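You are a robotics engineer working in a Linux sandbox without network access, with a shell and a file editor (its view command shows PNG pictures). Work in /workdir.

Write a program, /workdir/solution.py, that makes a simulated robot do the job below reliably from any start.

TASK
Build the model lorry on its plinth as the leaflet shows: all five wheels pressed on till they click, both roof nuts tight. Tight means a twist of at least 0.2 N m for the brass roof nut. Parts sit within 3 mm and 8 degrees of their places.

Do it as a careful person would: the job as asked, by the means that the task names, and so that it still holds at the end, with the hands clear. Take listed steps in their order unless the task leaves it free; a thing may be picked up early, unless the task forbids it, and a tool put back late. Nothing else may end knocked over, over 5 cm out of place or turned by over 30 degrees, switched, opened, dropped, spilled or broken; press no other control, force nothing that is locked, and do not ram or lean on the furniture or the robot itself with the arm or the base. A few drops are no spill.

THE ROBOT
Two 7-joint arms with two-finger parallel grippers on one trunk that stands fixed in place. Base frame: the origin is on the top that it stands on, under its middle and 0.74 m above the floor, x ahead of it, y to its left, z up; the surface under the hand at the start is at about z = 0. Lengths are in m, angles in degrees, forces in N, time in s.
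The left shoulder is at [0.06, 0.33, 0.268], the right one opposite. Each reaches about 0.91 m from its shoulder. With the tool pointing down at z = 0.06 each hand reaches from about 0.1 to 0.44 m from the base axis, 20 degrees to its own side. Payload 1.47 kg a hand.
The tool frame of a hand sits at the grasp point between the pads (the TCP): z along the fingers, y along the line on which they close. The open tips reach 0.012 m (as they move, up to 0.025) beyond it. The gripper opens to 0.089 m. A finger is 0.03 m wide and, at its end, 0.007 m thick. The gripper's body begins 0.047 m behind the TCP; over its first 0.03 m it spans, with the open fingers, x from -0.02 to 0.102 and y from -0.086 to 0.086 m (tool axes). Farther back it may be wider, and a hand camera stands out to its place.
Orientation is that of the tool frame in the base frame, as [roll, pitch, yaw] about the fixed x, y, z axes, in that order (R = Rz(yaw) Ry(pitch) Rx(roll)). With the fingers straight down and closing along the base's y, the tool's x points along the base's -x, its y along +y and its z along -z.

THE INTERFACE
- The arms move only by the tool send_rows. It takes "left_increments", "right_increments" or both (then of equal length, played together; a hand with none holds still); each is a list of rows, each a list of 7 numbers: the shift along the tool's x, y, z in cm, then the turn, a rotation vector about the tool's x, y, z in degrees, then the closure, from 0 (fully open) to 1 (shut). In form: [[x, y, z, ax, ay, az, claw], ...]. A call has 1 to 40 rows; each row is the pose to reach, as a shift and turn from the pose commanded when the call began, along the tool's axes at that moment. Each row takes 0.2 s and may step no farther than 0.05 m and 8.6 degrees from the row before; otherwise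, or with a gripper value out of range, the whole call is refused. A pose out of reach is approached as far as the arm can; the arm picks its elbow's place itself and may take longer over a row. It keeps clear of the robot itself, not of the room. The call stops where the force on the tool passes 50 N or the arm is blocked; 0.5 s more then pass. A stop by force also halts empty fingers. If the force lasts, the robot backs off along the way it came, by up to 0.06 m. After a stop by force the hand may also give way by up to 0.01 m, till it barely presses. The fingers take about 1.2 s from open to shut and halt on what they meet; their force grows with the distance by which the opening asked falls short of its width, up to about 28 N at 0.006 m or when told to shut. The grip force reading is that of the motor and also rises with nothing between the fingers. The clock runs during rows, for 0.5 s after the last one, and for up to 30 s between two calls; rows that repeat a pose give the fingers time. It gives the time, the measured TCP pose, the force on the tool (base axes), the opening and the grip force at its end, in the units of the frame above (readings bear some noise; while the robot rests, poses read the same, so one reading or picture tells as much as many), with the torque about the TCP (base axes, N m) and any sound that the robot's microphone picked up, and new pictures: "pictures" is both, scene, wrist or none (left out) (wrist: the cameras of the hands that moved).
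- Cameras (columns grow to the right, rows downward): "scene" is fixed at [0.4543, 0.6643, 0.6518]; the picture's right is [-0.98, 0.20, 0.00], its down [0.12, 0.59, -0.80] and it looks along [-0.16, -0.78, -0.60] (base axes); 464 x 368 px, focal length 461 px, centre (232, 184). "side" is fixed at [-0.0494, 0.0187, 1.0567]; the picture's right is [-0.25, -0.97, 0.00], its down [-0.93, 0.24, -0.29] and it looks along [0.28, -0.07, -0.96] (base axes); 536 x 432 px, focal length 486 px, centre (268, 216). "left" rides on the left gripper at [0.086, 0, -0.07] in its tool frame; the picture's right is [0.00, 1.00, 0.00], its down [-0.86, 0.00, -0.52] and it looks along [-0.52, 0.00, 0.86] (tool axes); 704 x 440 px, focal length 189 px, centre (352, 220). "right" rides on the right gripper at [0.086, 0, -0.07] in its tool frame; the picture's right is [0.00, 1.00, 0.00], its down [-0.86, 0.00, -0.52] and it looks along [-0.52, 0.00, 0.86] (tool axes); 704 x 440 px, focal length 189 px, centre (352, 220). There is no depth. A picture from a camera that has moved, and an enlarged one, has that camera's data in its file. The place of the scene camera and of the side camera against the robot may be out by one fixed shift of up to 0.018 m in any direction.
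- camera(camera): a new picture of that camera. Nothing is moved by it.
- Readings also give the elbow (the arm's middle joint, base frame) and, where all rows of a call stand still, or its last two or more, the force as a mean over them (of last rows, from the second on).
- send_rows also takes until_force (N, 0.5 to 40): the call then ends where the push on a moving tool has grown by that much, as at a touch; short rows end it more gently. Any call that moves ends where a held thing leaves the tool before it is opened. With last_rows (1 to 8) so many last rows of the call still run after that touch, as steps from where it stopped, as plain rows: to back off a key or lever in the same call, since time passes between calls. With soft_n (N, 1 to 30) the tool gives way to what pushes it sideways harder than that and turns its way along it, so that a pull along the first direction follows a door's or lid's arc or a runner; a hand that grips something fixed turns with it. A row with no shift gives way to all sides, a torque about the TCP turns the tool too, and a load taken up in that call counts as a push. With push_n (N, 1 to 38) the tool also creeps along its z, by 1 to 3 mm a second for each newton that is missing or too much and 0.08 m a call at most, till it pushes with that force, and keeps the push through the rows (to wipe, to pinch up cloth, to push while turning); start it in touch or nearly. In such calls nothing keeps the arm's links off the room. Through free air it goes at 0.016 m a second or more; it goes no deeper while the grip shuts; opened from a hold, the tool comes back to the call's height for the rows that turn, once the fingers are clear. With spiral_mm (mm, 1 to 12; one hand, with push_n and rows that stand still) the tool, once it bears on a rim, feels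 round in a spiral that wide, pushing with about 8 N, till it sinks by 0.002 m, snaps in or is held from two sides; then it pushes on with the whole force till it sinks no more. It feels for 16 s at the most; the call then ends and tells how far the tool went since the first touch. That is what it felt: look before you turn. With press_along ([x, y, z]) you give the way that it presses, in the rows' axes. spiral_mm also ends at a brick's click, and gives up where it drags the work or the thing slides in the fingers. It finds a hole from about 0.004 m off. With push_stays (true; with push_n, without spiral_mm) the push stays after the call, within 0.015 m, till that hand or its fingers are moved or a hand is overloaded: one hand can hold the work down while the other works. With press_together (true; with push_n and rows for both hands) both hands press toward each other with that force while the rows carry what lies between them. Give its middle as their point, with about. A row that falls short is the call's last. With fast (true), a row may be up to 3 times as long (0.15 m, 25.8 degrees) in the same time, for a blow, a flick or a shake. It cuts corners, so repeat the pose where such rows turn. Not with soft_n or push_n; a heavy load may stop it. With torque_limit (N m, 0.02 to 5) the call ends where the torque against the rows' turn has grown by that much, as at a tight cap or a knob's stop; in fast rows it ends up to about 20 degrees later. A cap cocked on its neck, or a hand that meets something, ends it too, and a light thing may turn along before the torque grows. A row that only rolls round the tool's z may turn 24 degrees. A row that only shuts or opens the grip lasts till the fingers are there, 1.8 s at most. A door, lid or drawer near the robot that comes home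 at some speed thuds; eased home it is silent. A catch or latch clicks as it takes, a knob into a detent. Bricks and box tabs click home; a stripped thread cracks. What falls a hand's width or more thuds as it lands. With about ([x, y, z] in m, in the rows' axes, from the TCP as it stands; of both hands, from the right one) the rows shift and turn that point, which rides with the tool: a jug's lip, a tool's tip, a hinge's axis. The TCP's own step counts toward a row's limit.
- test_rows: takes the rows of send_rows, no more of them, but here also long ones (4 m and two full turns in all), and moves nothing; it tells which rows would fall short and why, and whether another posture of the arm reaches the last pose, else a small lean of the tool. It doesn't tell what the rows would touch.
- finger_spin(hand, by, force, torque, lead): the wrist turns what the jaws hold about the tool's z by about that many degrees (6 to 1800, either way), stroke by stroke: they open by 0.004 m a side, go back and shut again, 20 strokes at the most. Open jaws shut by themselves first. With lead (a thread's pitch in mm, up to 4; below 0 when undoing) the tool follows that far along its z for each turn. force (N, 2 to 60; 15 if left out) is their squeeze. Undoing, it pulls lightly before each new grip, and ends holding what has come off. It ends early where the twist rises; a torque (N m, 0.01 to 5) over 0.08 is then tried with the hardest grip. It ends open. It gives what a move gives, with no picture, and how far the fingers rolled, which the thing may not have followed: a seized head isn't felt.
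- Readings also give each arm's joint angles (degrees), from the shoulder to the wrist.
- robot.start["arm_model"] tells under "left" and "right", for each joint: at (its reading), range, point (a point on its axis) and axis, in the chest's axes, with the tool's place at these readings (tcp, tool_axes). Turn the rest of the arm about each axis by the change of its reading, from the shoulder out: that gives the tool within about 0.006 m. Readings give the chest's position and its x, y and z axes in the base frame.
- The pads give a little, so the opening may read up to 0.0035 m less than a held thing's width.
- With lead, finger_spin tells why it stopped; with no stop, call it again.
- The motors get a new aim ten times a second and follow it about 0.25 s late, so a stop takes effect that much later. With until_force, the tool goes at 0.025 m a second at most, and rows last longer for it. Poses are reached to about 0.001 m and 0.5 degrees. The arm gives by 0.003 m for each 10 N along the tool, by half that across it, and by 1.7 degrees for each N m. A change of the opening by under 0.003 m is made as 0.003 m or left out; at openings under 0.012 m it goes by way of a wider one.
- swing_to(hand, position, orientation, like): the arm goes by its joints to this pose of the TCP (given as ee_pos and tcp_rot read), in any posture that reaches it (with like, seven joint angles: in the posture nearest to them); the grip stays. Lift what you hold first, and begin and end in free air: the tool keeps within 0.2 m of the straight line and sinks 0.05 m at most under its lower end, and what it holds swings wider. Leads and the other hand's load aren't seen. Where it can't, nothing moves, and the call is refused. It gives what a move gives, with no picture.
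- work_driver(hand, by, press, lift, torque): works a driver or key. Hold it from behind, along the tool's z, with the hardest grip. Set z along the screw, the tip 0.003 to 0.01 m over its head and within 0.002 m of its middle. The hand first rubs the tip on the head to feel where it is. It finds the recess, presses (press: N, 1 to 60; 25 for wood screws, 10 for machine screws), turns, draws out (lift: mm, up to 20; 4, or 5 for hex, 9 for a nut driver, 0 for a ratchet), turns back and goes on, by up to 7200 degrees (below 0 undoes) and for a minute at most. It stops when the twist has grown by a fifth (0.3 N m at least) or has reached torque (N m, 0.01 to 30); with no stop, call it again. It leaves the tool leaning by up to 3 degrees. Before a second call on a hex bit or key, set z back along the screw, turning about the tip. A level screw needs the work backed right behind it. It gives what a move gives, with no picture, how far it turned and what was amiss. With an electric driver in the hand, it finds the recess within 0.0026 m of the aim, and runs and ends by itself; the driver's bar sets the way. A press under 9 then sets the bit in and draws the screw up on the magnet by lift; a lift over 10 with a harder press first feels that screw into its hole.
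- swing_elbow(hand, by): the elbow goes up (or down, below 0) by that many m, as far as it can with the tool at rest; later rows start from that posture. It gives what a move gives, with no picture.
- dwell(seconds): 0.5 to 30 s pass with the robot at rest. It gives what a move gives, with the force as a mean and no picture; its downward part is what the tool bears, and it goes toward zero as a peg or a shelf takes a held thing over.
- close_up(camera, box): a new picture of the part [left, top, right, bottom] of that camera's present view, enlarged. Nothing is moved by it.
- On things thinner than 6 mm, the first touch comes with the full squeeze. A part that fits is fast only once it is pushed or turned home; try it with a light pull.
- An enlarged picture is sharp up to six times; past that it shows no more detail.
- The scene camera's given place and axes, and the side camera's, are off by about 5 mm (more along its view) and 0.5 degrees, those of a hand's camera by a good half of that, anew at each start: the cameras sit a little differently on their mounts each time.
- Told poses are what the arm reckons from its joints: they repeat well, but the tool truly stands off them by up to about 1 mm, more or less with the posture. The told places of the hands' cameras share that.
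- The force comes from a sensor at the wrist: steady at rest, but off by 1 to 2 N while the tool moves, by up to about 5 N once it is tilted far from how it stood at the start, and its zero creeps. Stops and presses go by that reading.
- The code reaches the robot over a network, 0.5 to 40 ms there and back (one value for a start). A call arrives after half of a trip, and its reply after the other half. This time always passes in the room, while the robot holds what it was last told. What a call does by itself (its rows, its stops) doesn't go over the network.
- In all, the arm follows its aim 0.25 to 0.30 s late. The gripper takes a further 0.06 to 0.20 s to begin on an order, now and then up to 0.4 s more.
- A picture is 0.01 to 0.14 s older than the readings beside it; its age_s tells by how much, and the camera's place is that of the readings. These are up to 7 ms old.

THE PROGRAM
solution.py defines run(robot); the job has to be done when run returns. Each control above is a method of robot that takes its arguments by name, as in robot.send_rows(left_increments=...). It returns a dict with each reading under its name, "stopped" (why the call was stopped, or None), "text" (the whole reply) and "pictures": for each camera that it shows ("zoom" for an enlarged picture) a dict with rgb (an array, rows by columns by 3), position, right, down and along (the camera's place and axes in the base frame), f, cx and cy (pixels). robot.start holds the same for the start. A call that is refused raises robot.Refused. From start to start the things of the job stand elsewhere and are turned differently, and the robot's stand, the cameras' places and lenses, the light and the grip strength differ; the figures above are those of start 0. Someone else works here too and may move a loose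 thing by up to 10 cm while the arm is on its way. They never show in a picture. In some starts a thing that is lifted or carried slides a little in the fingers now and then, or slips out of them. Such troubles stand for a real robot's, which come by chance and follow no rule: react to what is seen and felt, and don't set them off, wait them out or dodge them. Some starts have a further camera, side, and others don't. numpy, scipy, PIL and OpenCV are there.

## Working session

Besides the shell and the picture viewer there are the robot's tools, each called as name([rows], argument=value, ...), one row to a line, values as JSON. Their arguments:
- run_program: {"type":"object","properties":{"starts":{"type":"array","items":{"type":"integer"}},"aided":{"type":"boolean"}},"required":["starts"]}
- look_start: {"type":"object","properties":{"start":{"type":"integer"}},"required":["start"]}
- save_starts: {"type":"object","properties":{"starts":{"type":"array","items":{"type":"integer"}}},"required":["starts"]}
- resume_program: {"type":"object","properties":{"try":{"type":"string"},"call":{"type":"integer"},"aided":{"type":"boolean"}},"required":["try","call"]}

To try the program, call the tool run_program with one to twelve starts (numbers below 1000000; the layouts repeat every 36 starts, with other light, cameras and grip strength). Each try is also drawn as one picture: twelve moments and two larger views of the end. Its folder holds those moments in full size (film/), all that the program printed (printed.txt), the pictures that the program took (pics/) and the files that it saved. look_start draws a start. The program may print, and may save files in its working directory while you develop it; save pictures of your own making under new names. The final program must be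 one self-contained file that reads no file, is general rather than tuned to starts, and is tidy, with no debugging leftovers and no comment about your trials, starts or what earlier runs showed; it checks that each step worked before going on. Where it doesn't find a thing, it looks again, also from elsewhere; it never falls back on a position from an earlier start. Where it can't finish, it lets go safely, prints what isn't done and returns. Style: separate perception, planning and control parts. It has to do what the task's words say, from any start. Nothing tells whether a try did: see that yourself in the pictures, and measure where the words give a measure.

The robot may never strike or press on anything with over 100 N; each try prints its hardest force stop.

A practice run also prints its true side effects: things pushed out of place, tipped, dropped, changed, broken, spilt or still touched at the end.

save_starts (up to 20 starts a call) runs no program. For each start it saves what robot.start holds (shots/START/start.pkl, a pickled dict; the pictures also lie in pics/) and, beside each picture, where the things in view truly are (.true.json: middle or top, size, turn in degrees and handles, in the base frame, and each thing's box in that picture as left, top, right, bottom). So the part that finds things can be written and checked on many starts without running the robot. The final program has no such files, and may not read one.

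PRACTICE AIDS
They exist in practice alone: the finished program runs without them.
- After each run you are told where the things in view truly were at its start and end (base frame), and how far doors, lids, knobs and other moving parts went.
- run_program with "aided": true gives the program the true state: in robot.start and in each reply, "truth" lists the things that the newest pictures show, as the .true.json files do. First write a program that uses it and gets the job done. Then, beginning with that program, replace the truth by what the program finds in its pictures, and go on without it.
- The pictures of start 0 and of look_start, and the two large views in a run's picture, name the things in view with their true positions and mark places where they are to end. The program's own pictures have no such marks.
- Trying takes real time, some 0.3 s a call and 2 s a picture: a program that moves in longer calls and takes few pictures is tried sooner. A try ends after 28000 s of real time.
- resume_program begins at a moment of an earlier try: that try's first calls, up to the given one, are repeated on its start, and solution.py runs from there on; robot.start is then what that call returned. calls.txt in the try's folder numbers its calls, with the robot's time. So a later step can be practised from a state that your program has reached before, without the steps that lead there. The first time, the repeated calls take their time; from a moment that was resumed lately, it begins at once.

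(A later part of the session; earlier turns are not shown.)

```bash
cd /workdir; cat src/f2_fitter.py src/f3_builder.py
```

```text
class Fitter:
    """Takes parts up and sets them down."""

    # Where a part that sticks is tried next, across its way in (mm).
    PECKS = ((0, 0), (0, 0), (0, -1.1), (0, 1.1), (1.1, 0), (-1.1, 0),
             (1.5, -1.5), (-1.5, 1.5), (-1.5, -1.5), (1.5, 1.5))

    def __init__(self, bench, planner, pilot, scout):
        self.bench = bench
        self.planner = planner
        self.pilot = pilot
        self.scout = scout

    def bring(self, move):
        if isinstance(move, Drag):
            return self.drag(move)
        if move.part.kind in BASES:
            return self.shift(move)
        self.take(move)
        if not move.place.rough:
            move.part.haunts.append((move.place.pose(move.place.short * MM), self.bench.bearer(move.place)))
        self.set_down(move.stand.arm, move.place)

    def take(self, move, lift=20 * MM):
        part, grasp, stand, arm = move.part, move.grasp, move.stand, move.stand.arm
        trace("plan", move)
        planned = part.pose
        self.pilot.travel(stand)
        self.scout.glance(arm)
        arm.grip(opened(grasp.width, TAKING_PLAY))
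        self.pilot.go(arm, stand.hover)
        self.scout.inspect(arm, part, SEATED if any(self.bench.occupant(slot) is part for slot in SLOTS) else ASKEW)
        tilted = np.linalg.norm(planned[2, :3] - part.pose[2, :3]) > 3 * DEG
        tool = (part.pose if tilted else slid(planned, part.pose)) @ inverse(planned) @ stand.tool
        part.mark()
        self.pilot.go(arm, raised(tool, arm.aim[2, 3]))
        self.pilot.go(arm, tool, until_force=TOUCH)
        if not arm.closes_on(grasp.width):
            arm.grip(opened(grasp.width, TAKING_PLAY))
            part.misses += 1
            part.lose()
            raise Setback(f"the fingers missed the {part.kind.name}")
        arm.grasp, part.misses = grasp, 0
        part.put(part.kind.nearest(inverse(grasp.tool), inverse(arm.tool) @ part.pose), arm.palm)
        arm.move(shifted(arm.aim, lift * Z), stride=7 * MM)

    def carrying(self, arm, place, out, aside=(0, 0)):
        """The tool pose that holds the part so far out of a place, and a little aside (mm)."""
        offset = np.dot(aside, [X, np.abs(np.cross(place.way, X))]) * MM
        if place.bearer:
            offset = self.bench.bearer(place).pose[:3, :3] @ offset
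        return shifted(self.bench.goal(place, arm.held, out * MM), offset) @ inverse(arm.held.mounting)

    def sight(self, arm, place):
        """See the held part and what is to bear it in one picture."""
        part, bearer = arm.held, self.bench.bearer(place)
        spot = self.bench.where(place)[:3, 3]
        around = frame(bearer) if place in SLOTS else cuboid(spot, (0.07, 0.07, 0.005))
        view = arm.look_at(np.vstack([frame(part, 4 * MM), around]))
        seen = self.bench.measure_held(view, part)
        if bearer and self.bench.shows(view, bearer.root):
            self.scout.check(view, bearer.root, LOOSE)
            if bearer.bearer:
                self.bench.measure_fitted(view, bearer)
        if place.bearer and not seen:
            raise Setback(f"the {part.kind.name} is not as it was in the hand")

    def set_down(self, arm, place):
        stand = self.planner.putting(arm, place)
        if stand is None:
            raise Setback(f"no way to set the {arm.held.kind.name} down")
        trace("put", stand)
        self.pilot.travel(stand)
        self.scout.glance(arm)
        self.sight(arm, place)
        outside = self.carrying(arm, place, place.entry + 7)
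        self.pilot.go(arm, raised(outside, stand.hover[2, 3]), stride=20 * MM)
        if not place.bearer:
            arm.move(self.carrying(arm, place, place.short or -6), until_force=TOUCH)
            return self.release(arm, place)
        self.pilot.go(arm, outside, until_force=TOUCH)
        attempt = self.thread if place.threaded else self.lower if place.way[2] else self.slide_on
        for aside in self.PECKS:
            self.sight(arm, place)
            if attempt(arm, place, aside):
                return self.release(arm, place)
        self.pilot.go(arm, self.carrying(arm, place, place.entry + 7))
        raise Misfit(f"the {arm.held.kind.name} does not go in")

    def _out(self, arm, place):
        out = self.bench.misfit(place, arm.held)[0] / MM
        trace("out", arm, place)
        return out

    def lower(self, arm, place, aside):
        """Let a part down till it touches. Unless it is home then, lift it off again."""
        self.pilot.go(arm, self.carrying(arm, place, min(self._out(arm, place), place.entry + 3), aside))
        arm.move(self.carrying(arm, place, -2.5, aside), stride=2 * MM, until_force=TOUCH)
        if self._out(arm, place) < place.short + 4.5:
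            return True
        arm.move(shifted(arm.aim, 3.5 * MM * Z))
        return False

    def slide_on(self, arm, place, aside):
        """Slide a wheel onto its axle, bit by bit. The plinth gives way too easily to be felt, so each bit is seen."""
        self.pilot.go(arm, self.carrying(arm, place, place.entry + 3, aside))
        for out, offset, leeway in ((place.entry - 5, aside, 1.7), (place.short, (0, 0), 2.5)):
            arm.move(self.carrying(arm, place, out, offset), stride=2.5 * MM, until_force=TOUCH)
            self.sight(arm, place)
            if self._out(arm, place) > out + leeway:
                arm.move(self.carrying(arm, place, place.entry + 4, offset))
                return False
        return True

    def thread(self, arm, place, aside):
        """Start a nut on its stud with a light push, and try it with a light pull."""
        self.pilot.go(arm, self.carrying(arm, place, place.entry + 3, aside))
        unloaded = arm.force[2]
        arm.move(self.carrying(arm, place, 3, aside), stride=1.5 * MM, until_force=TOUCH)
        arm.move(shifted(arm.aim, -1.8 * MM * Z))
        trace("pull", arm.force[2] - unloaded, arm.tool[2, 3] / MM)
        arm.roll(arm.stand.sweep, 15 * DEG)
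        for _ in range(5):
            arm.move(shifted(arm.aim, 0.9 * MM * Z))
            trace("pull", arm.force[2] - unloaded, arm.tool[2, 3] / MM)
            if arm.force[2] - unloaded < -2:
                return True
        arm.move(shifted(arm.aim, 3 * MM * Z))
        arm.roll(-arm.stand.sweep)
        return False

    def release(self, arm, place):
        """Let go, lift the hand away and see how the part has come to rest."""
        part, bearer = arm.held, self.bench.bearer(place)
        if place.way[2] and not place.threaded:
            home = self.bench.goal(place, part, place.short * MM)
            part.pose = shifted(part.pose, (home[2, 3] - part.pose[2, 3]) * Z)
        part.hand_to(bearer)
        arm.grip(opened(arm.grasp.width, LEAVING_PLAY))
        if place.rough:
            part.lose()
            back = arm.aim @ pose(-0.06 * Z)
            return arm.reaches(back) and self.pilot.go(arm, back, stride=8 * MM)
        self.pilot.go(arm, shifted(arm.aim, 0.045 * Z), stride=12 * MM)
        self.scout.inspect(arm, part, ASKEW if place.short else SEATED)
        trace("released", self.bench, place, part)

    def let_go(self, arm):
        """Lower what a hand holds onto whatever is under it, and leave it there."""
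        arm.move(pose(arm.aim[:3, 3] * [1, 1, 0], arm.aim[:3, :3]), until_force=TOUCH)
        arm.held.lose()
        arm.grip(opened(arm.grasp.width, TAKING_PLAY))

    def drag(self, move):
        part, stand, arm = move.part, move.stand, move.stand.arm
        trace("drag", part.kind.name, (part.middle / MM).round(), (move.way / MM).round())
        trace("put", stand)
        self.pilot.travel(stand)
        self.scout.glance(arm)
        arm.grip(0)
        self.pilot.go(arm, stand.hover)
        lowest = shifted(stand.tool, -(part.corners[:, 2].max() + 5 * MM) * Z)
        part.mark()
        part.lose()
        if arm.move(stand.tool, until_force=TOUCH) or arm.move(lowest, stride=2 * MM, until_force=TOUCH):
            pressing = shifted(arm.aim, -1.5 * MM * Z)
            arm.move(pressing)
            trace("pressing", arm.force)
            arm.move(shifted(pressing, move.way), stride=4 * MM, until_force=8)

    def shift(self, move):
        """Carry the chassis or a rack to another site, barely off the table."""
        arm, lift = move.stand.arm, 7 * MM
        self.take(move, lift)
        there = self.carrying(arm, move.place, lift / MM)
        if arm.reaches(there):
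            arm.move(there, stride=8 * MM, until_force=8)
        arm.move(shifted(arm.aim, -(lift + MM) * Z), stride=2 * MM, until_force=TOUCH)
        self.release(arm, move.place)


def rolled(first, second):
    """How far a hand that points down has been rolled on from one pose to another, up to nearly a turn."""
    return (heading(inverse(first) @ second) + 10 * DEG) % (2 * np.pi) - 10 * DEG


class Fastener:
    """Presses the wheels home and tightens the nuts."""

    # Twists (N m): the one at which a nut is taken to bear on the roof, and those asked of it in turn to call it tight.
    SNUG = 0.12
    TIGHT = (0.28, 0.25, 0.22)

    def __init__(self, bench, planner, pilot, scout):
        self.bench = bench
        self.planner = planner
        self.pilot = pilot
        self.scout = scout

    def _come_down(self, stand, part, opening):
        """Bring a hand to its stand at the lorry, steered by a look from the hover."""
        if stand is None:
            raise DeadEnd(f"no way to get at the {part.kind.name}")
        trace("put", stand)
        arm, chassis, planned = stand.arm, self.bench.chassis, self.bench.chassis.pose
        self.pilot.travel(stand)
        self.scout.glance(arm)
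        arm.grip(opening)
        self.pilot.go(arm, stand.hover)
        self.scout.check(arm.look_at(frame(part, 30 * MM)), chassis, LOOSE)
        tool = slid(stand.tool, chassis.pose @ inverse(planned) @ stand.tool)
        self.pilot.go(arm, raised(tool, arm.aim[2, 3]))
        self.pilot.go(arm, tool, until_force=TOUCH)
        return arm

    def squeeze(self, step, wheel):
        """Click a wheel home between the fingers, one on its hub and one behind the deck's pins."""
        arm = self._come_down(self.planner.squeezing(step), wheel, FULL_OPENING)
        self.pilot.go(arm, shifted(arm.aim, -SQUEEZE_LEEWAY * self.bench.chassis.pose[:3, :3] @ step.way))
        clicks = arm.clicks
        for _ in range(3):
            if arm.clicks == clicks:
                arm.grip(0)
                arm.stay(3)
                trace("squeezed", arm, arm.clicks - clicks)
                arm.grip(0.07)
        if arm.clicks > clicks:
            wheel.put(step.pose(), self.bench.chassis)
        self.pilot.go(arm, shifted(arm.aim, 0.05 * Z), stride=12 * MM)
        self.scout.inspect(arm, wheel, SEATED if arm.clicks > clicks else ASKEW)
        trace("released", self.bench, step, wheel)

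    def press(self, step, wheel):
        """Click the steering wheel home with the shut fingertips."""
        arm = self._come_down(self.planner.pressing(step), wheel, 0)
        clicks, above = arm.clicks, arm.aim
        for force in (15, 22, 30):
            if arm.clicks == clicks:
                arm.move(shifted(above, -24 * MM * Z), stride=MM, until_force=force)
                trace("pressed", arm, arm.clicks - clicks, (above[2, 3] - arm.tool[2, 3]) / MM)
        self.pilot.go(arm, shifted(above, 0.03 * Z))

    def screw(self, step, nut):
        """Run a nut down stroke by stroke. The last ones are slow, or the whole lorry would turn."""
        stand = self.planner.screwing(step)
        arm = self._come_down(stand, nut, NUT_OPENING)
        strokes = range(int(9 * 2 * np.pi / stand.sweep))
        if not (any(self._stroke(arm, nut, stand.sweep, 23 * DEG, self.SNUG) for _ in strokes)
                and any(self._stroke(arm, nut, 90 * DEG, 3 * DEG, twist) for twist in self.TIGHT)):
            raise Setback("the nut does not come tight")
        nut.put(step.pose(), self.bench.chassis)
        self.pilot.go(arm, shifted(arm.aim, 0.04 * Z), stride=12 * MM)
        self.scout.inspect(arm, nut, SEATED)
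        trace("released", self.bench, step, nut)
        if self.bench.misfit(step, nut)[0] > 2.5 * MM:
            raise Setback("the nut is not down")

    def _stroke(self, arm, nut, angle, stride, twist):
        """Grip the nut, turn it, let go and turn back. Tells whether the twist rose so high."""
        start = arm.aim
        if not arm.closes_on(NUT_WIDTH):
            arm.grip(NUT_OPENING)
            nut.mark()
            nut.lose()
            raise Setback("the fingers missed the nut")
        stopped = arm.roll(angle, stride, torque_limit=twist)
        trace("stroke", arm, rolled(start, arm.tool) / DEG)
        arm.grip(NUT_OPENING)
        arm.roll(-rolled(start, arm.aim))
        if stopped:
            self.pilot.go(arm, start)
        return "torque" in str(stopped)


class Builder:
    """Works through the leaflet, and mends what goes wrong on the way."""

    ACTIONS = 26
    MORE_SLACK = 5 * MM
    MOST_SLACK = 26 * MM

    def __init__(self, robot):
        self.arms = [Arm(robot, side) for side in ("left", "right")]
        self.bench = Bench()
        self.reach = Reach(self.bench, self.arms)
        self.planner = Planner(self.bench, self.reach)
        self.arranger = Arranger(self.bench, self.reach, self.planner)
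        self.pilot = Pilot(self.arms, self.reach)
        self.scout = Scout(self.bench, self.reach, self.pilot)
        self.fitter = Fitter(self.bench, self.planner, self.pilot, self.scout)
        self.fastener = Fastener(self.bench, self.planner, self.pilot, self.scout)
        self.fitted = {}
        self.site = None
        self.towed = False
        self.tries_in_hand = 0

    @property
    def remaining(self):
        return [step for step in LEAFLET if step not in self.fitted]

    @property
    def clicks(self):
        return sum(arm.clicks for arm in self.arms)

    def build(self):
        self.scout.survey()
        for step in self.remaining:
            trace("step", self, step)
            if not self.carry_out(step):
                break
        self.finish()

    def carry_out(self, step):
        """Keep at a step till it is done, each time another way; at a dead end, with less room asked for the arms."""
        self.reach.shunned, self.reach.barred, self.reach.slack = [], [], 0.0
        clicks = self.clicks
        for _ in range(self.ACTIONS):
            try:
                if self.advance(step, clicks):
                    return True
            except Setback as setback:
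                print(f"At the {step.kind.name}: {setback}.")
                trace("setback", self, setback)
                if isinstance(setback, DeadEnd):
                    self.think_again(step)
                elif isinstance(setback, Misfit):
                    self.tries_in_hand = max(self.tries_in_hand, 2)
                elif not isinstance(setback, Upset) and self.arms[0].stand:
                    failures = self.reach.barred if isinstance(setback, Barred) else self.reach.shunned
                    failures.append(self.arms[0].stand)
                if self.reach.slack > self.MOST_SLACK:
                    break
        return False

    def think_again(self, step):
        """Ask for less room, and doubt both the site of the chassis and the poses of parts that have strayed."""
        self.reach.slack += self.MORE_SLACK
        self.site = None
        for part in self.bench.standing:
            if part.stray and part.kind is step.kind:
                part.mark()
                part.lose()

    def advance(self, step, clicks):
        """Do the next thing that a step needs, from whatever state. Tells whether the step is done."""
        self.scout.search({step.kind, step.bearer, *BASES} if self.reach.slack else ())
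        self.bench.level()
        if self.bench.bearer(step) not in self.bench.placed:
            raise DeadEnd(f"the {step.bearer.name} is not to be found")
        if arm := next((arm for arm in self.arms if arm.held), None):
            self.get_rid(arm, step)
        elif move := self.mend_site():
            self.perform(move)
        elif part := self.bench.occupant(step):
            return self.make_fast(step, part, clicks)
        else:
            self.perform(self.fetching(step))
        return False

    def perform(self, move):
        self.tries_in_hand = 0
        self.fitter.bring(move)
        self.towed |= move.part.kind is WHEEL_RACK

    def mend_site(self):
        """A move toward a better site for the chassis, if it has come to stand where the arms cannot work on it."""
        if self.site is not None and agree(self.site, self.bench.chassis.pose, 0.02, 10 * DEG):
            return None
        move = self.arranger.better_site(self.remaining)
        self.site = None if move else self.bench.chassis.pose
        return move

    def fetching(self, step):
        """The next move toward having a part in a step's place. A rack is drawn aside once at most."""
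        loose = [part for part in self.bench.placed if part.kind not in BASES and part not in self.fitted.values()]
        if move := self.arranger.tidying(loose, step):
            return move
        parts = [part for part in loose if part.kind is step.kind]
        move = self.planner.next_move(parts, step)
        rack = self.bench.all(WHEEL_RACK)[0]
        if (not move or move.cost > 2.2) and not self.towed and any(part.bearer is rack for part in parts):
            move = self.arranger.towing(rack) or move
        move = move or next(filter(None, map(self.arranger.clearing, parts)), None)
        if not move and self.reach.slack:
            last_resort = self.reach.slack + self.MORE_SLACK > self.MOST_SLACK
            movable = [part for part in parts if part.stray or last_resort and not part.bearer]
            move = next(filter(None, map(self.arranger.dragging, movable)), None)
        if move is None:
            raise DeadEnd(f"no {step.kind.name} can be brought to its place")
        return move

    def get_rid(self, arm, step=None):
        """Go on with a part that a setback has left in the hand: two more tries at its place, then a stop for it."""
        again = step and arm.held.kind is step.kind and self.planner.putting(arm, step)
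        places = [step] * 2 * bool(again) + list(self.planner.stowing(arm))
        if not places:
            raise DeadEnd(f"nowhere to put the {arm.held.kind.name}")
        self.tries_in_hand += 1
        self.fitter.set_down(arm, places[min(self.tries_in_hand, len(places)) - 1])

    def make_fast(self, step, part, clicks):
        if step.kind is NUT:
            self.fastener.screw(step, part)
        elif step.kind in (WHEEL, STEERING_WHEEL):
            if self.clicks == clicks:
                (self.fastener.squeeze if step.kind is WHEEL else self.fastener.press)(step, part)
            if self.clicks == clicks:
                raise Setback(f"the {step.kind.name} has not clicked")
        part.put(part.kind.nearest(step.pose(), part.mounting), part.bearer)
        self.fitted[step] = part
        return True

    def finish(self):
        """Put down what is still held, take the hands away and tell what is not done."""
        for arm in list(self.arms):
            for action in (self.get_rid, self.fitter.let_go, self.pilot.park):
                try:
                    if arm.held or action == self.pilot.park:
                        action(arm)
                except Setback as setback:
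                    print(f"At the end: {setback}.")
        names = [step.kind.name for step in self.remaining]
        print("Not done: " + ", ".join(names) + "." if names else "The lorry is built.")


def run(robot):
    Builder(robot).build()
```

```bash
cd /workdir; awk '$1>=195 && $1<=330' runs/041_start332/log.txt | cut -c1-210 | head -170
```

```text
196     measure wheel s 0.73 m 0.000 c 0.33 [ 0.1 -0.   0.2  0.  -0.   0.1] 
196     measure chassis s 0.65 m 0.000 c 0.78 [ 0.1 -0.6 -0.2 -0.  -0.3  0.1] 
199     measure wheel s 0.72 m 0.000 c 0.36 [-0.   0.  -0.1 -0.   0.  -0. ] 
199     measure chassis s 0.67 m 0.000 c 0.82 [-1.1 -0.3 -0.3 -0.1  0.3 -0.7] 
199     out 11.5 aside 0.3 turn 0.7 F [ 1.5 -0.7 -2.8] 
201     measure wheel s 0.71 m 0.000 c 0.36 [-0. -0. -0. -0.  0.  0.] 
201     measure chassis s 0.68 m 0.000 c 0.80 [-0.4  0.2  0.2  0.1  0.1 -0.1] 
204     measure wheel s 0.71 m 0.000 c 0.36 [ 0.1 -0.   0.1  0.   0.  -0. ] 
204     measure chassis s 0.68 m 0.000 c 0.81 [-0.8 -0.3 -0.3 -0.2  0.  -0.5] 
204     out 11.7 aside 0.3 turn 0.8 F [ 2.3 -1.  -1.4] 
206     measure wheel s 0.72 m 0.000 c 0.32 [-0.   0.  -0.1 -0.  -0.1  0. ] 
206     measure chassis s 0.70 m 0.000 c 0.83 [ 0.1 -0.1  0.1  0.1 -0.2  0. ] 
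209     measure wheel s 0.70 m 0.000 c 0.37 [-0.  -0.  -0.1  0.   0.   0. ] 
209     measure chassis s 0.70 m 0.001 c 0.81 [ 0.  -0.1 -0.  -0.   0.2 -0. ] 
209     out 9.3 aside 0.7 turn 0.1 F [-0.1 -0.2 -0.5] 
211     measure wheel s 0.71 m 0.000 c 0.37 [ 0.  0.  0. -0. -0.  0.] 
211     measure chassis s 0.65 m 0.001 c 0.84 [-0.8 -0.3 -0.1 -0.1 -0.1 -0.3] 
211     out 7.5 aside 0.7 turn 0.4 F [ 1.1 -0.6 -2.7] 
214     measure chassis s 0.42 m 0.000 c 0.80 [-0.2  0.4  0.3  0.   0.4  0. ] 
214     measure wheel s 0.52 m 0.000 c 0.42 [-0.  -0.  -0.4  0.2 13.8 -0.5] 
214   released out 7.5 aside 1.0 turn 13.8
214   put right lean 21 [ 35  -2   0 121  13  78 122] cost 0.46 ret 0.00 sweep 0
221     measure chassis s 0.65 m 0.000 c 0.77 [-0.2 -0.1 -0.5  0.2 -0.1 -0.1] 
226   squeezed 54.7 0 [-3.4 -0.8  6.3]
229   squeezed 54.4 0 [-1.1  0.6  1. ]
232   squeezed 54.4 0 [-0.5  0.5  0.6]
235     measure chassis s 0.58 m 0.005 c 0.80 [-0.9 -0.  -0.1 -0.1  0.1 -0.2] 
235     measure wheel s 0.20 m 0.079 c 0.78 [ 0.2 -0.4  0.5 -0.2  0.4 -0.7] 
235 SETBACK the wheel is not where it was
240     measure wheel s 0.55 m 0.000 c 0.17 [ 1.4  1.3  0.5 -0.2 -5.7 -0.1] 
240   identify 0.53 wheel [347. -70.  40.] [ 1. -0.  0.] |
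240   plan wheel [347. -70.  40.] to chassis w 43.3 tip [  0. -11.  -8.] total 0.51 right lean 0 [  41  -13    0  134    0   59 -137] cost 0.26 ret 0.00 sweep 0
246   reconsider wheel None 0.5597929797341636
246     measure wheel s 0.56 m 0.000 c 0.62 [ 1.4 -2.3  2.5  0.  -0.   0.7] 
249     grip 43.2 (43.3) 27.0
250   put right lean 0 [  41  -13    0  134    0   59 -138] cost 0.00 ret 0.00 sweep 0
253   forgot chassis
253 SETBACK the chassis has been moved
261     measure chassis s 0.04 m 1.000 c 0.01 [ 0.2 -0.1  0.  -0.1  0.  -0. ] 
266     measure chassis s 0.04 m 1.000 c 0.02 [ 0.2  0.6  0.  -0.  -0.   0.1] 
271     measure chassis s 0.04 m 1.000 c 0.01 [-0.9  0.1 -0.1 -0.   0.1 -0.2] 
275     measure chassis s 0.05 m 1.000 c 0.01 [-0.5 -0.1 -0.1  0.1 -0.1  0.8] 
278     measure chassis s 0.04 m 1.000 c 0.01 [ 0.3  0.1 -0.1 -0.  -0.1  0.2] 
282     measure chassis s 0.04 m 1.000 c 0.01 [ 0.4  0.9  0.1 -0.1 -0.   0. ] 
283    REFUSED swing_to [ 81.  15.  -0.  80.  -0.  85. -90.] it found no way there; nothing moved
284    REFUSED swing_to [ 81.  15.  -0.  80.  -0.  85. -90.] it found no way there; nothing moved
285    REFUSED swing_to [ 81.  15.  -0.  80.  -0.  85. -90.] it found no way there; nothing moved
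286    REFUSED swing_to [ 81.  15.  -0.  80.  -0.  85. -90.] it found no way there; nothing moved
287    REFUSED swing_to [ 81.  15.  -0.  80.  -0.  85. -90.] it found no way there; nothing moved
291     measure chassis s 0.03 m 0.769 c 0.02 [-0.2  0.  -0.  -0.1  0.1  0.2] 
299     measure chassis s 0.04 m 1.000 c 0.01 [ 0.4  0.8 -0.   0.   0.   0.4] 
303     measure chassis s 0.04 m 0.956 c 0.01 [-0.2  0.1  0.   0.1  0.2  0.3] 
311     measure chassis s 0.03 m 1.000 c 0.01 [-0.1 -0.1  0.  -0.   0.1  0.4] 
316     measure chassis s 0.03 m 0.990 c 0.01 [ 0.7 -0.   0.  -0.1 -0.   0.2] 
320     measure chassis s 0.03 m 1.000 c 0.01 [-0.3 -0.6 -0.   0.1 -0.   0.2] 
326     measure chassis s 0.04 m 0.957 c 0.01 [-0.1 -0.4  0.  -0.1  0.   0. ] 
```

```bash
cd /workdir; awk '$1>=150 && $1<=200' runs/041_start332/log.txt | cut -c1-210 | head -60; grep -n "" runs/041_start332/calls.txt | awk -F: '$1>=168 && $1<=215' | cut -c1-200; cat exp/show.py; ls runs/041_start332
```

```text
150     measure wheel s 0.49 m 0.000 c 0.43 [-0.3  0.  -0.2  0.  -0.   0. ] 
150     measure chassis s 0.79 m 0.000 c 0.66 [ 0.3 -0.  -0.1 -0.1 -0.1 -0. ] 
150     out 6.0 aside 0.4 turn 0.0 F [ 0.1  0.3 -0.8] 
153     measure chassis s 0.52 m 0.000 c 0.71 [ 0.  -0.2 -0.1  0.3  0.3 -0.2] 
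153     measure wheel s 0.50 m 0.000 c 0.41 [ 0.2  0.3 -1.2 -0.  -7.1  1.3] 
153   released out 5.8 aside 1.4 turn 7.2
153   put left lean 21 [-70  -7   0 131  26  51   5] cost 0.17 ret 0.00 sweep 0
163     measure chassis s 0.77 m 0.000 c 0.79 [ 0.6  0.6 -0.2 -0.   0.2  0.6] 
167    ! send_rows None snap
168   squeezed 54.4 1 [-0.3  0.7  3.1]
171     measure chassis s 0.82 m 0.000 c 0.77 [ 0.2 -0.3  0.1 -0.1 -0.1  0.1] 
171     measure wheel s 0.72 m 0.000 c 0.54 [-0.1 -0.2  0.6  0.  -0.  -0. ] 
171   released out 0.1 aside 0.7 turn 0.0
171 STEP 3 wheel clock 219.0 real 466
171   plan wheel [218. 311.  26.] to chassis w 43.3 tip [ 0. -1.  9.] total 2.51 right lean 21 [71 25  0 94 -2 40 50] cost 1.36 ret 0.06 sweep 0
181     measure wheel rack s 0.49 m 0.000 c 0.91 [ 0.3  0.3 -0.5 -0.3 -0.2  0.5] 
181     measure wheel s 0.51 m 0.000 c 0.36 [-0.1 -0.  -0.3 -0.   0.1 -0.2] 
184     grip 43.5 (43.3) 27.7
185   put right lean 15 [ 45 -20   0 143 -15  47  54] cost 0.64 ret 0.00 sweep 0
193     measure wheel s 0.70 m 0.000 c 0.32 [-0.1  0.  -1.6 -0.   0.2 -0.4] 
193     measure chassis s 0.64 m 0.000 c 0.71 [-0.3  0.6  0.3  0.3 -0.  -0.3] 
196     measure wheel s 0.73 m 0.000 c 0.33 [ 0.1 -0.   0.2  0.  -0.   0.1] 
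196     measure chassis s 0.65 m 0.000 c 0.78 [ 0.1 -0.6 -0.2 -0.  -0.3  0.1] 
199     measure wheel s 0.72 m 0.000 c 0.36 [-0.   0.  -0.1 -0.   0.  -0. ] 
199     measure chassis s 0.67 m 0.000 c 0.82 [-1.1 -0.3 -0.3 -0.1  0.3 -0.7] 
199     out 11.5 aside 0.3 turn 0.7 F [ 1.5 -0.7 -2.8] 
168:168 215.6 s send_rows
169:169 217.3 s send_rows
170:170 219.0 s send_rows
171:171 219.0 s close_up
172:172 224.3 s send_rows
173:173 226.5 s swing_to
174:174 228.7 s swing_to
175:175 230.2 s swing_to
176:176 232.5 s swing_to
177:177 232.5 s test_rows
178:178 232.5 s camera
179:179 234.3 s send_rows
180:180 235.9 s send_rows
181:181 235.9 s close_up
182:182 237.2 s send_rows
183:183 239.9 s send_rows
184:184 241.5 s send_rows
185:185 242.6 s send_rows
186:186 244.6 s send_rows
187:187 245.6 s swing_to
188:188 247.4 s swing_to
189:189 248.3 s swing_to
190:190 249.3 s swing_to
191:191 249.3 s test_rows
192:192 249.4 s camera
193:193 249.5 s close_up
194:194 252.2 s send_rows
195:195 254.9 s send_rows
196:196 254.9 s close_up
197:197 256.1 s send_rows
198:198 257.5 s send_rows
199:199 257.5 s close_up
200:200 258.5 s send_rows
201:201 258.5 s close_up
202:202 259.5 s send_rows
203:203 260.9 s send_rows
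204:204 260.9 s close_up
205:205 261.9 s send_rows
206:206 261.9 s close_up
207:207 263.0 s send_rows
208:208 264.4 s send_rows
209:209 264.4 s close_up
210:210 265.6 s send_rows
211:211 265.6 s close_up
212:212 267.3 s send_rows
213:213 268.7 s send_rows
214:214 268.7 s close_up
215:215 270.9 s send_rows
"""show.py run call.. : the pictures of those calls with the state that held AFTER measuring (next view's state) or before (-b)"""
from lab import *
import dev_tools as D
args=[a for a in sys.argv[1:] if not a.startswith('-')]; run=args[0]; calls=[int(a) for a in args[1:]]
V=views(run,lambda d:not calls or d['call'] in calls); ims=[]
for v in V:
    if calls and v.d['call'] not in calls: continue
    im=(255*(bgr(v)/255.)**.75).astype(np.uint8)
    if '-n' not in sys.argv:
        palms=[Thing(Kind('hand',Shape(),'dark')) for _ in range(2)]; b=D.bench(v.d['state'],palms)
        for t in b.placed:
            b._stage(v,t); overlay(im,v,t.kind.shape,t.pose)
    if '-m' in sys.argv: im[~v.filled]//=3
    cv2.putText(im,str(v.d['call']),(3,14),0,.5,(0,255,255)); ims.append(im)
tile(ims,2 if len(ims)>1 else 1)
calls.txt
film
film.png
first.pkl
log.txt
pics
printed.txt
solution.py
states.pkl
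views.pkl
```

```bash
cd /workdir; cat src/d3_planner.py
```

```text
TAKING_PLAY = 5 * MM
LEAVING_PLAY = 3.5 * MM
SQUEEZE_LEEWAY = 6 * MM
NUT_WIDTH = 24.2 * MM
NUT_OPENING = 35 * MM


def opened(width, play):
    """The opening that leaves so much play on each side of a width; the gripper has no small ones."""
    return min(max(width + 2 * play, 13 * MM), FULL_OPENING)


def footprint(points):
    return cv2.convexHull(points[:, :2].astype(np.float32))


@lru_cache(maxsize=None)
def holds_cleanly(kind, grasp):
    """Whether nothing but the pads touches the part."""
    return draw_hand(grasp.width + MM).distance(carry(inverse(grasp.tool), kind.shape.surface)) > -0.1 * MM


class Berth:
    """A part as it lies, or as it is to be set down in a place, and the ways in which a hand can attend to it there."""

    def __init__(self, reach, part, place=None):
        self.reach, self.part, self.place = reach, part, place
        self.threaded = bool(place and place.threaded)
        where = reach.bench.where(place, 0 if self.threaded else place.short * MM) if place else part.pose
        self.poses = where @ part.kind.twins
        self.others = reach.bench.surface(carry(where, part.kind.shape.middle), part.family)
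        if place and not place.way[2]:
            outside = reach.bench.where(place, (place.entry + 7) * MM)
            self.others = np.vstack([self.others, self.others + where[:3, 3] - outside[:3, 3]])
        moved = inverse(part.pose) if part.load else None
        self.all = skyline(np.vstack([self.others, carry(where, part.kind.shape.surface)] + [
            carry(where @ moved @ thing.pose, thing.kind.shape.surface) for thing in part.family[1:]]))
        self.others = skyline(self.others)
        self.uprightness = part.kind.uprightness(where)
        self.out_of_reach = set()
        self._crowding, self._stands = {}, {}

    def awkwardness(self, grasps):
        """For each grasp and each twin, the cost of how far the hand leans and of how low its camera looks from."""
        tools = np.array([grasp.tool for grasp in grasps])
        rising = np.einsum("tj,njk->ntk", self.poses[:, 2, :3], tools[:, :3, :3])
        lean, camera = np.arccos(np.clip(-rising[..., 2], -1, 1)), rising @ CAMERA[:3, 3]
        lowest = (rising @ HAND_CORNERS.T).min(-1) + tools[:, :, 3] @ self.poses[:, 2].T
        allowed = (lean < 62 * DEG) & (lowest > 0) & ((camera > -0.015) | bool(self.place and self.place.rough))
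        if self.threaded:
            allowed &= (lean < 2 * DEG) & (np.abs(tools[:, :2, 3]).max(1, keepdims=True) < 0.1 * MM)
        if self.place and not self.place.way[2]:
            allowed &= np.abs(tools[:, 2:3, 1]) < 0.5
        return np.where(allowed, 0.15 * (lean / (15 * DEG)) ** 1.3 + 15 * np.maximum(0.066 - camera, 0), np.inf)

    def tools(self, grasp):
        """The tool poses at which the hand has room for a grasp, each with its cost, the least awkward first."""
        costs = self.awkwardness([grasp])[0]
        wide = opened(grasp.width, LEAVING_PLAY if self.place else TAKING_PLAY)
        for twin in np.argsort(costs)[:np.count_nonzero(costs < costs.min() + 0.5)]:
            tool = self.poses[twin] @ grasp.tool
            if (grasp, twin) not in self._crowding:
                cost = crowding(tool, wide, self.all)
                if cost < np.inf:
                    cost = max(cost, crowding(tool, grasp.width, self.others))
                self._crowding[grasp, twin] = cost
            if self._crowding[grasp, twin] < np.inf:
                yield tool, costs[twin] + self._crowding[grasp, twin]

    def stands(self, arm, wrist, grasps):
        """The best stand for each of those grasps that have one."""
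        known = self._stands.setdefault((arm, wrist), {})
        asked = [(grasp, tool, cost) for grasp in grasps if grasp not in known for tool, cost in self.tools(grasp)]
        found = {grasp: [] for grasp in grasps if grasp not in known}
        for (grasp, _, cost), stand in zip(asked, self.reach.stands(arm, wrist, [tool for _, tool, _ in asked])):
            if stand:
                stand.cost += cost
                found[grasp].append(stand)
        known.update({grasp: cheapest(with_sweeps(all_round) if self.threaded else all_round)
                      for grasp, all_round in found.items()})
        return {grasp: known[grasp] for grasp in grasps if known[grasp]}


def shortlist(*berths, bearable=np.isfinite):
    """The grasps that have room at all of some berths, with their costs: the best first, a few of a family."""
    kind, listed = berths[0].part.kind, Counter()
    bounds = [grasp.flaw for grasp in kind.grasps] + sum(berth.awkwardness(kind.grasps).min(1) for berth in berths)
    queue = sorted((bounds[index], index, False) for index in np.flatnonzero(bounds < np.inf))
    while queue and bearable(queue[0][0]):
        cost, index, checked = heapq.heappop(queue)
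        grasp = kind.grasps[index]
        if listed[grasp.family] == 2 or grasp.family in berths[0].out_of_reach:
            continue
        if checked:
            listed[grasp.family] += 1
            yield cost, grasp
        elif all(any(berth.tools(grasp)) for berth in berths) and holds_cleanly(kind, grasp):
            cost = grasp.flaw + sum(next(berth.tools(grasp))[1] for berth in berths)
            heapq.heappush(queue, (cost, index, True))


@dataclass(eq=False)
class Move:
    """One hand takes a part with a grasp, at a stand, and sets it down in a place."""
    part: Thing
    grasp: Grasp
    stand: Stand
    place: Place
    cost: float


@dataclass(eq=False)
class Drag:
    """One hand sets its shut fingertips on a part, from a stand, and draws it some way over the table."""
    part: Thing
    stand: Stand
    way: np.ndarray


class Planner:
    """Chooses which part is brought how, and where a hand has to stand to make it fast."""

    def __init__(self, bench, reach):
        self.bench = bench
        self.reach = reach

    def transfer(self, first, second, limit=np.inf):
        """The best way for one hand from one berth to another. The first berth is the one asked first."""
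        best, ranked = None, shortlist(first, second, bearable=lambda cost: cost < limit)
        sizes = itertools.chain([2], itertools.repeat(8))
        while chunk := list(itertools.islice(ranked, next(sizes))):
            unreached = {grasp.family for cost, grasp in chunk if limit == np.inf}
            for surcharge, arm, wrist in self.reach.modes():
                here = first.stands(arm, wrist, [grasp for cost, grasp in chunk if cost + surcharge < limit])
                unreached -= {grasp.family for grasp in here}
                for grasp, stand in second.stands(arm, wrist, list(here)).items():
                    cost = surcharge + grasp.flaw + here[grasp].cost + stand.cost
                    if cost < limit:
                        best, limit = Move(first.part, grasp, here[grasp], second.place, cost), cost - 0.05
            first.out_of_reach |= unreached
        return best

    def next_move(self, parts, place):
        """The move that brings one of some parts to a place, or else to where it can be taken up better."""
        pairs = [(Berth(self.reach, part), Berth(self.reach, part, place)) for part in parts]
        upright = [(start, goal) for start, goal in pairs if start.uprightness > 0.9]
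        best = None
        for start, goal in upright:
            if not best or best.cost > 0.9:
                best = self.transfer(start, goal, best.cost if best else np.inf) or best
        for start, goal in upright:
            if not best or best.cost > 3:
                best = cheapest([best, self.relay(start, goal)])
        for start, goal in pairs:
            if (start, goal) not in upright:
                best = best or self.righting(start) or self.transfer(start, goal) or self.shuffling(start)
        return best

    def relay(self, start, goal):
        """A move to a stop from which the goal can be gained."""
        part, moves = start.part, []
        for move, between in self._stopovers(start, [*self.slots(part), *self.stops(part, part.kind.rests[:1])]):
            if onward := self.transfer(goal, between):
                moves.append(replace(move, cost=move.cost + 1 + onward.cost))
            if len(moves) == 3:
                break
        return cheapest(moves)

    def righting(self, start):
        """A move that leaves a fallen part in a slot, or nearer to upright.

        Where the hand cannot turn so far, or the table is in its way, the part is left to tip or fall the last bit.
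        """
        part, kind = start.part, start.part.kind
        better = [rest for rest in kind.rests if kind.uprightness(rest) > start.uprightness + 0.3]
        tips = kind.tips if better else []
        for stops in (self.slots(part), *(self.stops(part, [rest]) for rest in better),
                      self.stops(part, tips, fall=1), self.stops(part, tips + better, fall=11)):
            if best := cheapest(move for move, _ in itertools.islice(self._stopovers(start, stops), 4)):
                return best
        return None

    def shuffling(self, start):
        """A move that lays a fallen part elsewhere and turned otherwise, so that it can be righted."""
        stopovers = self._stopovers(start, self.stops(start.part, start.part.kind.rests))
        return next((move for move, between in itertools.islice(stopovers, 24) if self.righting(between)), None)

    def _stopovers(self, start, stops):
        """The moves from a berth to those of some stops that can be reached, each with the berth that it leads to."""
        for stop in stops:
            between = Berth(self.reach, start.part, stop)
            if move := self.transfer(start, between):
                yield move, between

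    def slots(self, part):
        """The slots in the racks that a part fits, and that nothing stands in or lies across."""
        for slot in SLOTS:
            rack = self.bench.bearer(slot)
            if slot.kind is part.kind and rack in self.bench.placed and not self.bench.occupant(slot):
                where = self.bench.where(slot)
                others = self.bench.surface(where[:3, 3], (part, rack))
                if part.kind.shape.distance(carry(inverse(where), others)) > 3 * MM:
                    yield slot

    def stops(self, part, rests, reserved=(), fall=0):
        """Places on open spots of the table where a part can be put down for a while, or let fall (mm)."""
        kind, spots = part.kind, self.open_spots(part, reserved)
        for rest in rests:
            yaws = np.arange(0, 360 / (kind.turns if abs(rest[2, 2]) > 0.9 else 1), 45) * DEG
            for spot, yaw in itertools.product(spots, yaws):
                where = pose(spot, turn(Z, yaw)) @ shifted(rest, -carry(rest, kind.shape.middle) * [1, 1, 0])
                yield Place(kind, None, where[:3, 3] / MM, 3 + fall, where[:3, :3], short=fall)

    def open_spots(self, part, reserved, count=4):
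        """A few spots, well apart and off any reserved ground, with room for a part and easy for both arms to reach."""
        radius = part.kind.shape.radius
        spots = self.bench.room.open_spots(radius + 0.02)
        taken = [*reserved, *(footprint(thing.corners) for thing in self.bench.standing if thing is not part)]
        room = -np.array([max(cv2.pointPolygonTest(each, spot[:2], True) for each in taken) for spot in spots]) - radius
        from_feet = np.linalg.norm(spots[:, None] - FEET, axis=-1)
        costs = (from_feet[:, 1:].max(1) - 6 * np.minimum(room, 0.07) - 3 * np.minimum(from_feet.min(1), 0.26))
        chosen = []
        for index in np.argsort(costs):
            if room[index] > 0.025 and all(np.linalg.norm(spots[index] - spot) > 0.09 for spot in chosen):
                chosen.append(spots[index])
        return chosen[:count]

    def putting(self, arm, place):
        """The stand at which an arm can set down in a place what it holds."""
        return Berth(self.reach, arm.held, place).stands(arm, arm.wrist, [arm.grasp]).get(arm.grasp)

    def stowing(self, arm):
        """Places where an arm can be rid of what it holds: a slot, a steady rest, or at worst just as it is held."""
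        part = arm.held
        for stops in (self.slots(part), self.stops(part, [*part.kind.rests, part.kind.resting(part.pose[:3, :3])])):
            yield from itertools.islice((stop for stop in stops if self.putting(arm, stop)), 1)

    def squeezing(self, step):
        """A stand a little outside that with one fingertip on a wheel's hub and the other behind the deck's pins."""
        side, chassis = step.way[1], self.bench.chassis
        tilt = turn(X, -side * 21 * DEG)
        hub = np.array([step.spot[0], side * 49, AXLE_LEVEL - 5.5]) * MM
        middle = hub + tilt @ [0, -side * 0.0285, tip_reach(0.056)] + SQUEEZE_LEEWAY * step.way
        tools = [chassis.pose @ pose(middle, tilt @ hand_down(yaw)) for yaw in (0, np.pi)]
        return self.reach.best_stand(tools, FULL_OPENING, self.bench.surface(tools[0][:3, 3], chassis.family))

    def _all_round(self, step, height):
        spot = self.bench.where(step, height)[:3, 3]
        return [pose(spot, hand_down(yaw)) for yaw in np.arange(0, 360, 15) * DEG]

    def pressing(self, step):
        """A stand with the shut fingertips a little above the steering wheel."""
        tools = self._all_round(step, 12.5 * MM + tip_reach(0))
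        return self.reach.best_stand(tools, 0, self.bench.surface(tools[0][:3, 3]))

    def screwing(self, step):
        """A stand with the fingers round a nut, well off the roof."""
        tools = self._all_round(step, 6 * MM + tip_reach(NUT_WIDTH))
        return self.reach.best_stand(tools, NUT_OPENING, np.zeros((0, 3)), turning=True)


class Arranger:
    """Plans the moves that make room for the arms: the chassis or a rack is shifted, or a part is put aside."""

    def __init__(self, bench, reach, planner):
        self.bench = bench
        self.reach = reach
        self.planner = planner

    def better_site(self, steps):
        """The next move toward having the chassis, shifted as little as will do, where the arms can see to some steps.

        None if it stands well as it is, or if no such site is near.
        """
        chassis, steps = self.bench.chassis, list(steps)
        if self._workable(steps):
            return None
        span = np.arange(-7, 8) * 0.02
        for site, swept, blockers in self._sites(chassis, itertools.product(span, span, np.arange(-4, 5) * 15 * DEG)):
            away = dict.fromkeys(blockers)
            with self.bench.supposing({chassis: site, **away}):
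                workable = self._workable(steps)
            with self.bench.supposing(away):
                slide = workable and self._sliding(chassis, site)
            if slide and (move := self._removal(blockers, swept) if blockers else slide):
                return move
        return None

    def _workable(self, steps):
        """Whether all of some steps are in easy reach. One that is not is put first, to be asked first next time."""
        hard = next((step for step in steps if not self._in_easy_reach(step)), None)
        steps.sort(key=lambda step: step is not hard)
        return hard is None

    def _in_easy_reach(self, step):
        on_bed = next(each for each in LEAFLET if each.kind is BED).pose() if step.bearer is BED else np.eye(4)
        where = on_bed @ step.pose()
        direct = Place(step.kind, CHASSIS, where[:3, 3] / MM, step.entry, where[:3, :3], step.way, step.short)
        if step.kind is WHEEL and not ((stand := self.planner.squeezing(step)) and stand.cost < 1.6):
            return False
        berth = Berth(self.reach, Thing(step.kind), direct)
        ranked = list(itertools.islice(shortlist(berth), 6))
        grasps = [grasp for cost, grasp in ranked if cost < min(ranked[0][0] + 0.12, 1.0)]
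        return any(stand.cost < 1.5 for _, arm, wrist in self.reach.modes() if not wrist
                   for stand in berth.stands(arm, wrist, grasps).values())

    def effort(self, part):
        """The least cost at which a hand can take a part where it lies."""
        berth = Berth(self.reach, part)
        grasps = [grasp for _, grasp in itertools.islice(shortlist(berth), 30)]
        return min((surcharge + grasp.flaw + stand.cost for surcharge, arm, wrist in self.reach.modes()
                    for grasp, stand in berth.stands(arm, wrist, grasps).items()), default=np.inf)

    def towing(self, rack):
        """A move that draws a rack a little aside, if that makes it much easier to take what it holds."""
        def hardest(site):
            with self.bench.supposing({rack: site}):
                return max(map(self.effort, rack.load), default=0)

        shifts = [(*(0.038 * turn(Z, bearing) @ X)[:2], yaw) for bearing in np.arange(8) * 45 * DEG
                  for yaw in (0, 20 * DEG, -20 * DEG)]
        limit = min(hardest(rack.pose) - 0.8, 9)
        sites = [(hardest(site), site) for site, _, blockers in self._sites(rack, shifts) if limit > 1 and not blockers]
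        moves = (self._sliding(rack, site) for cost, site in sorted(sites, key=lambda each: each[0]) if cost < limit)
        return next(filter(None, moves), None)

    def clearing(self, part):
        """A move that takes away a neighbour which keeps the hands from a part."""
        near = sorted((thing for thing in self.bench.standing if thing is not part and thing.kind not in BASES),
                      key=lambda thing: np.linalg.norm(thing.middle - part.middle))[:4]
        for count in range(1, 5) if self.effort(part) == np.inf else ():
            for group in itertools.combinations(near, count):
                with self.bench.supposing(dict.fromkeys(group)):
                    helps = self.effort(part) < np.inf
                if helps and (move := self._removal(group, footprint(cuboid(part.middle, 0.1)))):
                    return move
        return None

    def dragging(self, part):
        """The way to draw a part that no hand can take a little into the open."""
        others = [footprint(thing.corners) for thing in self.bench.standing if thing is not part]
        top = np.r_[carry(part.pose, part.kind.shape.balance)[:2], part.corners[:, 2].max() + 4 * MM]

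        def room(spot):
            return min(-max(cv2.pointPolygonTest(each, spot[:2], True) for each in others),
                       np.linalg.norm(spot - FEET, axis=1).min() - 0.12,
                       self.bench.room.clearance(spot[None])[0] - 0.04, spot[0] - 0.02, 0.07)

        def touching(axes):
            corners = draw_hand(0).corners @ axes.T
            return pose(top - corners[corners[:, 2] < corners[:, 2].min() + 0.1 * MM].mean(0), axes)

        bearings = np.arange(0, 360, 20) * DEG
        ways = [0.045 * turn(Z, bearing) @ X for bearing in bearings]
        way = max(ways, key=lambda way: room(top + way / 3) + room(top + way))
        top = top + 0.6 * ((part.corners - top) @ unit(way)).max() * unit(way)
        for lean in np.array([0, -20, 20, -40, -55]) * DEG:
            tools = [touching(hand_down(yaw, lean)) for yaw in bearings]
            if stand := self.reach.best_stand(tools, 0, self.bench.surface(top)):
                return Drag(part, stand, way)
        return None

    def tidying(self, parts, step):
        """A move that takes a loose part off the lorry or from beside it: to a step's place, or else away."""
        chassis = self.bench.chassis
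        ground = footprint(padded(chassis.corners, 15 * MM))
        strays = [part for part in parts if part.root is chassis
                  or part.stray and cv2.intersectConvexConvex(ground, footprint(part.corners))[0] > 0]
        fitting = [part for part in strays if part.kind is step.kind]
        return self.planner.next_move(fitting, step) or self._removal(strays, ground)

    def _removal(self, parts, reserved):
        """A move that puts one of some parts on an open spot, off some reserved ground: upright, or else as it lies."""
        for part in parts:
            start = Berth(self.reach, part)
            for rest in (part.kind.rests[0], part.kind.resting(part.pose[:3, :3])):
                for stop in itertools.islice(self.planner.stops(part, [rest], [reserved]), 12):
                    if move := self.planner.transfer(start, Berth(self.reach, part, stop)):
                        return move
        return None

    def _sites(self, thing, shifts):
        """Of some shifts and turns of a thing, those that only loose parts hinder, the least troublesome first.

        For each: the site, the ground that is swept on the way there, and those parts.
        """
        home, sole = thing.pose, thing.kind.shape.surface[::7]
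        sole = sole[sole[:, 2] < sole[:, 2].min() + MM]
        others = {other: footprint(other.corners) for other in self.bench.standing if other is not thing}

        def room(site):
            spots = carry(site, sole)
            return min(np.linalg.norm(spots[:, None] - FEET, axis=-1).min() - 0.063, spots[:, 0].min() - 0.05,
                       self.bench.room.clearance(spots + 0.01 * Z).min())

        found = []
        for x, y, yaw in shifts:
            way = [pose(home[:3, 3] + [share * x, share * y, 0], turn(Z, share * yaw) @ home[:3, :3])
                   for share in (0, 0.5, 1)]
            swept = footprint(np.vstack([padded(carry(site, thing.kind.shape.corners), margin * MM)
                                         for site, margin in zip(way, (0, 5, 12))]))
            blockers = [other for other, ground in others.items() if cv2.intersectConvexConvex(swept, ground)[0] > 0]
            if all(other.kind not in BASES for other in blockers) and min(map(room, way[1:])) > min(room(home), 0.012):
                found.append((np.hypot(np.hypot(x, y), 0.1 * yaw) + 0.04 * len(blockers), way[-1], swept, blockers))
        return [each[1:] for each in sorted(found, key=lambda each: each[0])]

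    def _sliding(self, thing, site):
        """A move of the chassis or a rack that the hand can make without leaving the table."""
        place = Place(thing.kind, None, site[:3, 3] / MM, 0, site[:3, :3])
        start, goal = Berth(self.reach, thing), Berth(self.reach, thing, place)
        for _, grasp in itertools.islice(shortlist(start, goal), 12):
            for _, arm, wrist in self.reach.modes():
                here, there = (berth.stands(arm, wrist, [grasp]).get(grasp) for berth in (start, goal))
                if here and there and grasp.flaw < 0.5 and np.abs(here.above - there.above).max() < 100 * DEG:
                    return Move(thing, grasp, here, place, here.cost + there.cost)
        return None
```

```bash
cd /workdir; export OMP_NUM_THREADS=1; sed -n 215,262p runs/041_start332/calls.txt | tr '\n' ';'; timeout 300 python -m exp.show 041_start332 211 214 217 220 231 234 238 239 242 245 246 251 252 253 254 -n; ls -la v/m.png
```

```text
215 270.9 s send_rows;216 273.0 s swing_to;217 273.0 s test_rows;218 273.0 s camera;219 274.6 s send_rows;220 275.8 s send_rows;221 275.8 s close_up;222 276.9 s send_rows;223 279.6 s send_rows;224 280.4 s send_rows;225 282.9 s send_rows;226 284.0 s send_rows;227 285.8 s send_rows;228 287.9 s send_rows;229 289.0 s send_rows;230 290.3 s send_rows;231 292.4 s send_rows;232 293.6 s send_rows;233 294.9 s send_rows;234 296.4 s send_rows;235 296.5 s close_up;236 299.2 s send_rows;237 300.8 s swing_to;238 300.8 s camera;239 300.9 s close_up;240 301.1 s close_up;241 309.7 s swing_to;242 309.7 s test_rows;243 309.8 s camera;244 311.2 s send_rows;245 312.5 s send_rows;246 312.6 s close_up;247 314.0 s send_rows;248 316.7 s send_rows;249 318.2 s send_rows;250 319.4 s send_rows;251 321.2 s send_rows;252 321.2 s test_rows;253 321.2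 s camera;254 323.1 s swing_to;255 324.0 s swing_to;256 325.1 s swing_to;257 328.3 s swing_to;258 328.3 s camera;259 328.6 s close_up;260 328.7 s close_up;261 329.1 s close_up;262 333.7 s swing_to;-rw-r--r-- 1 agent agent 2291121 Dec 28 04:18 v/m.png
```

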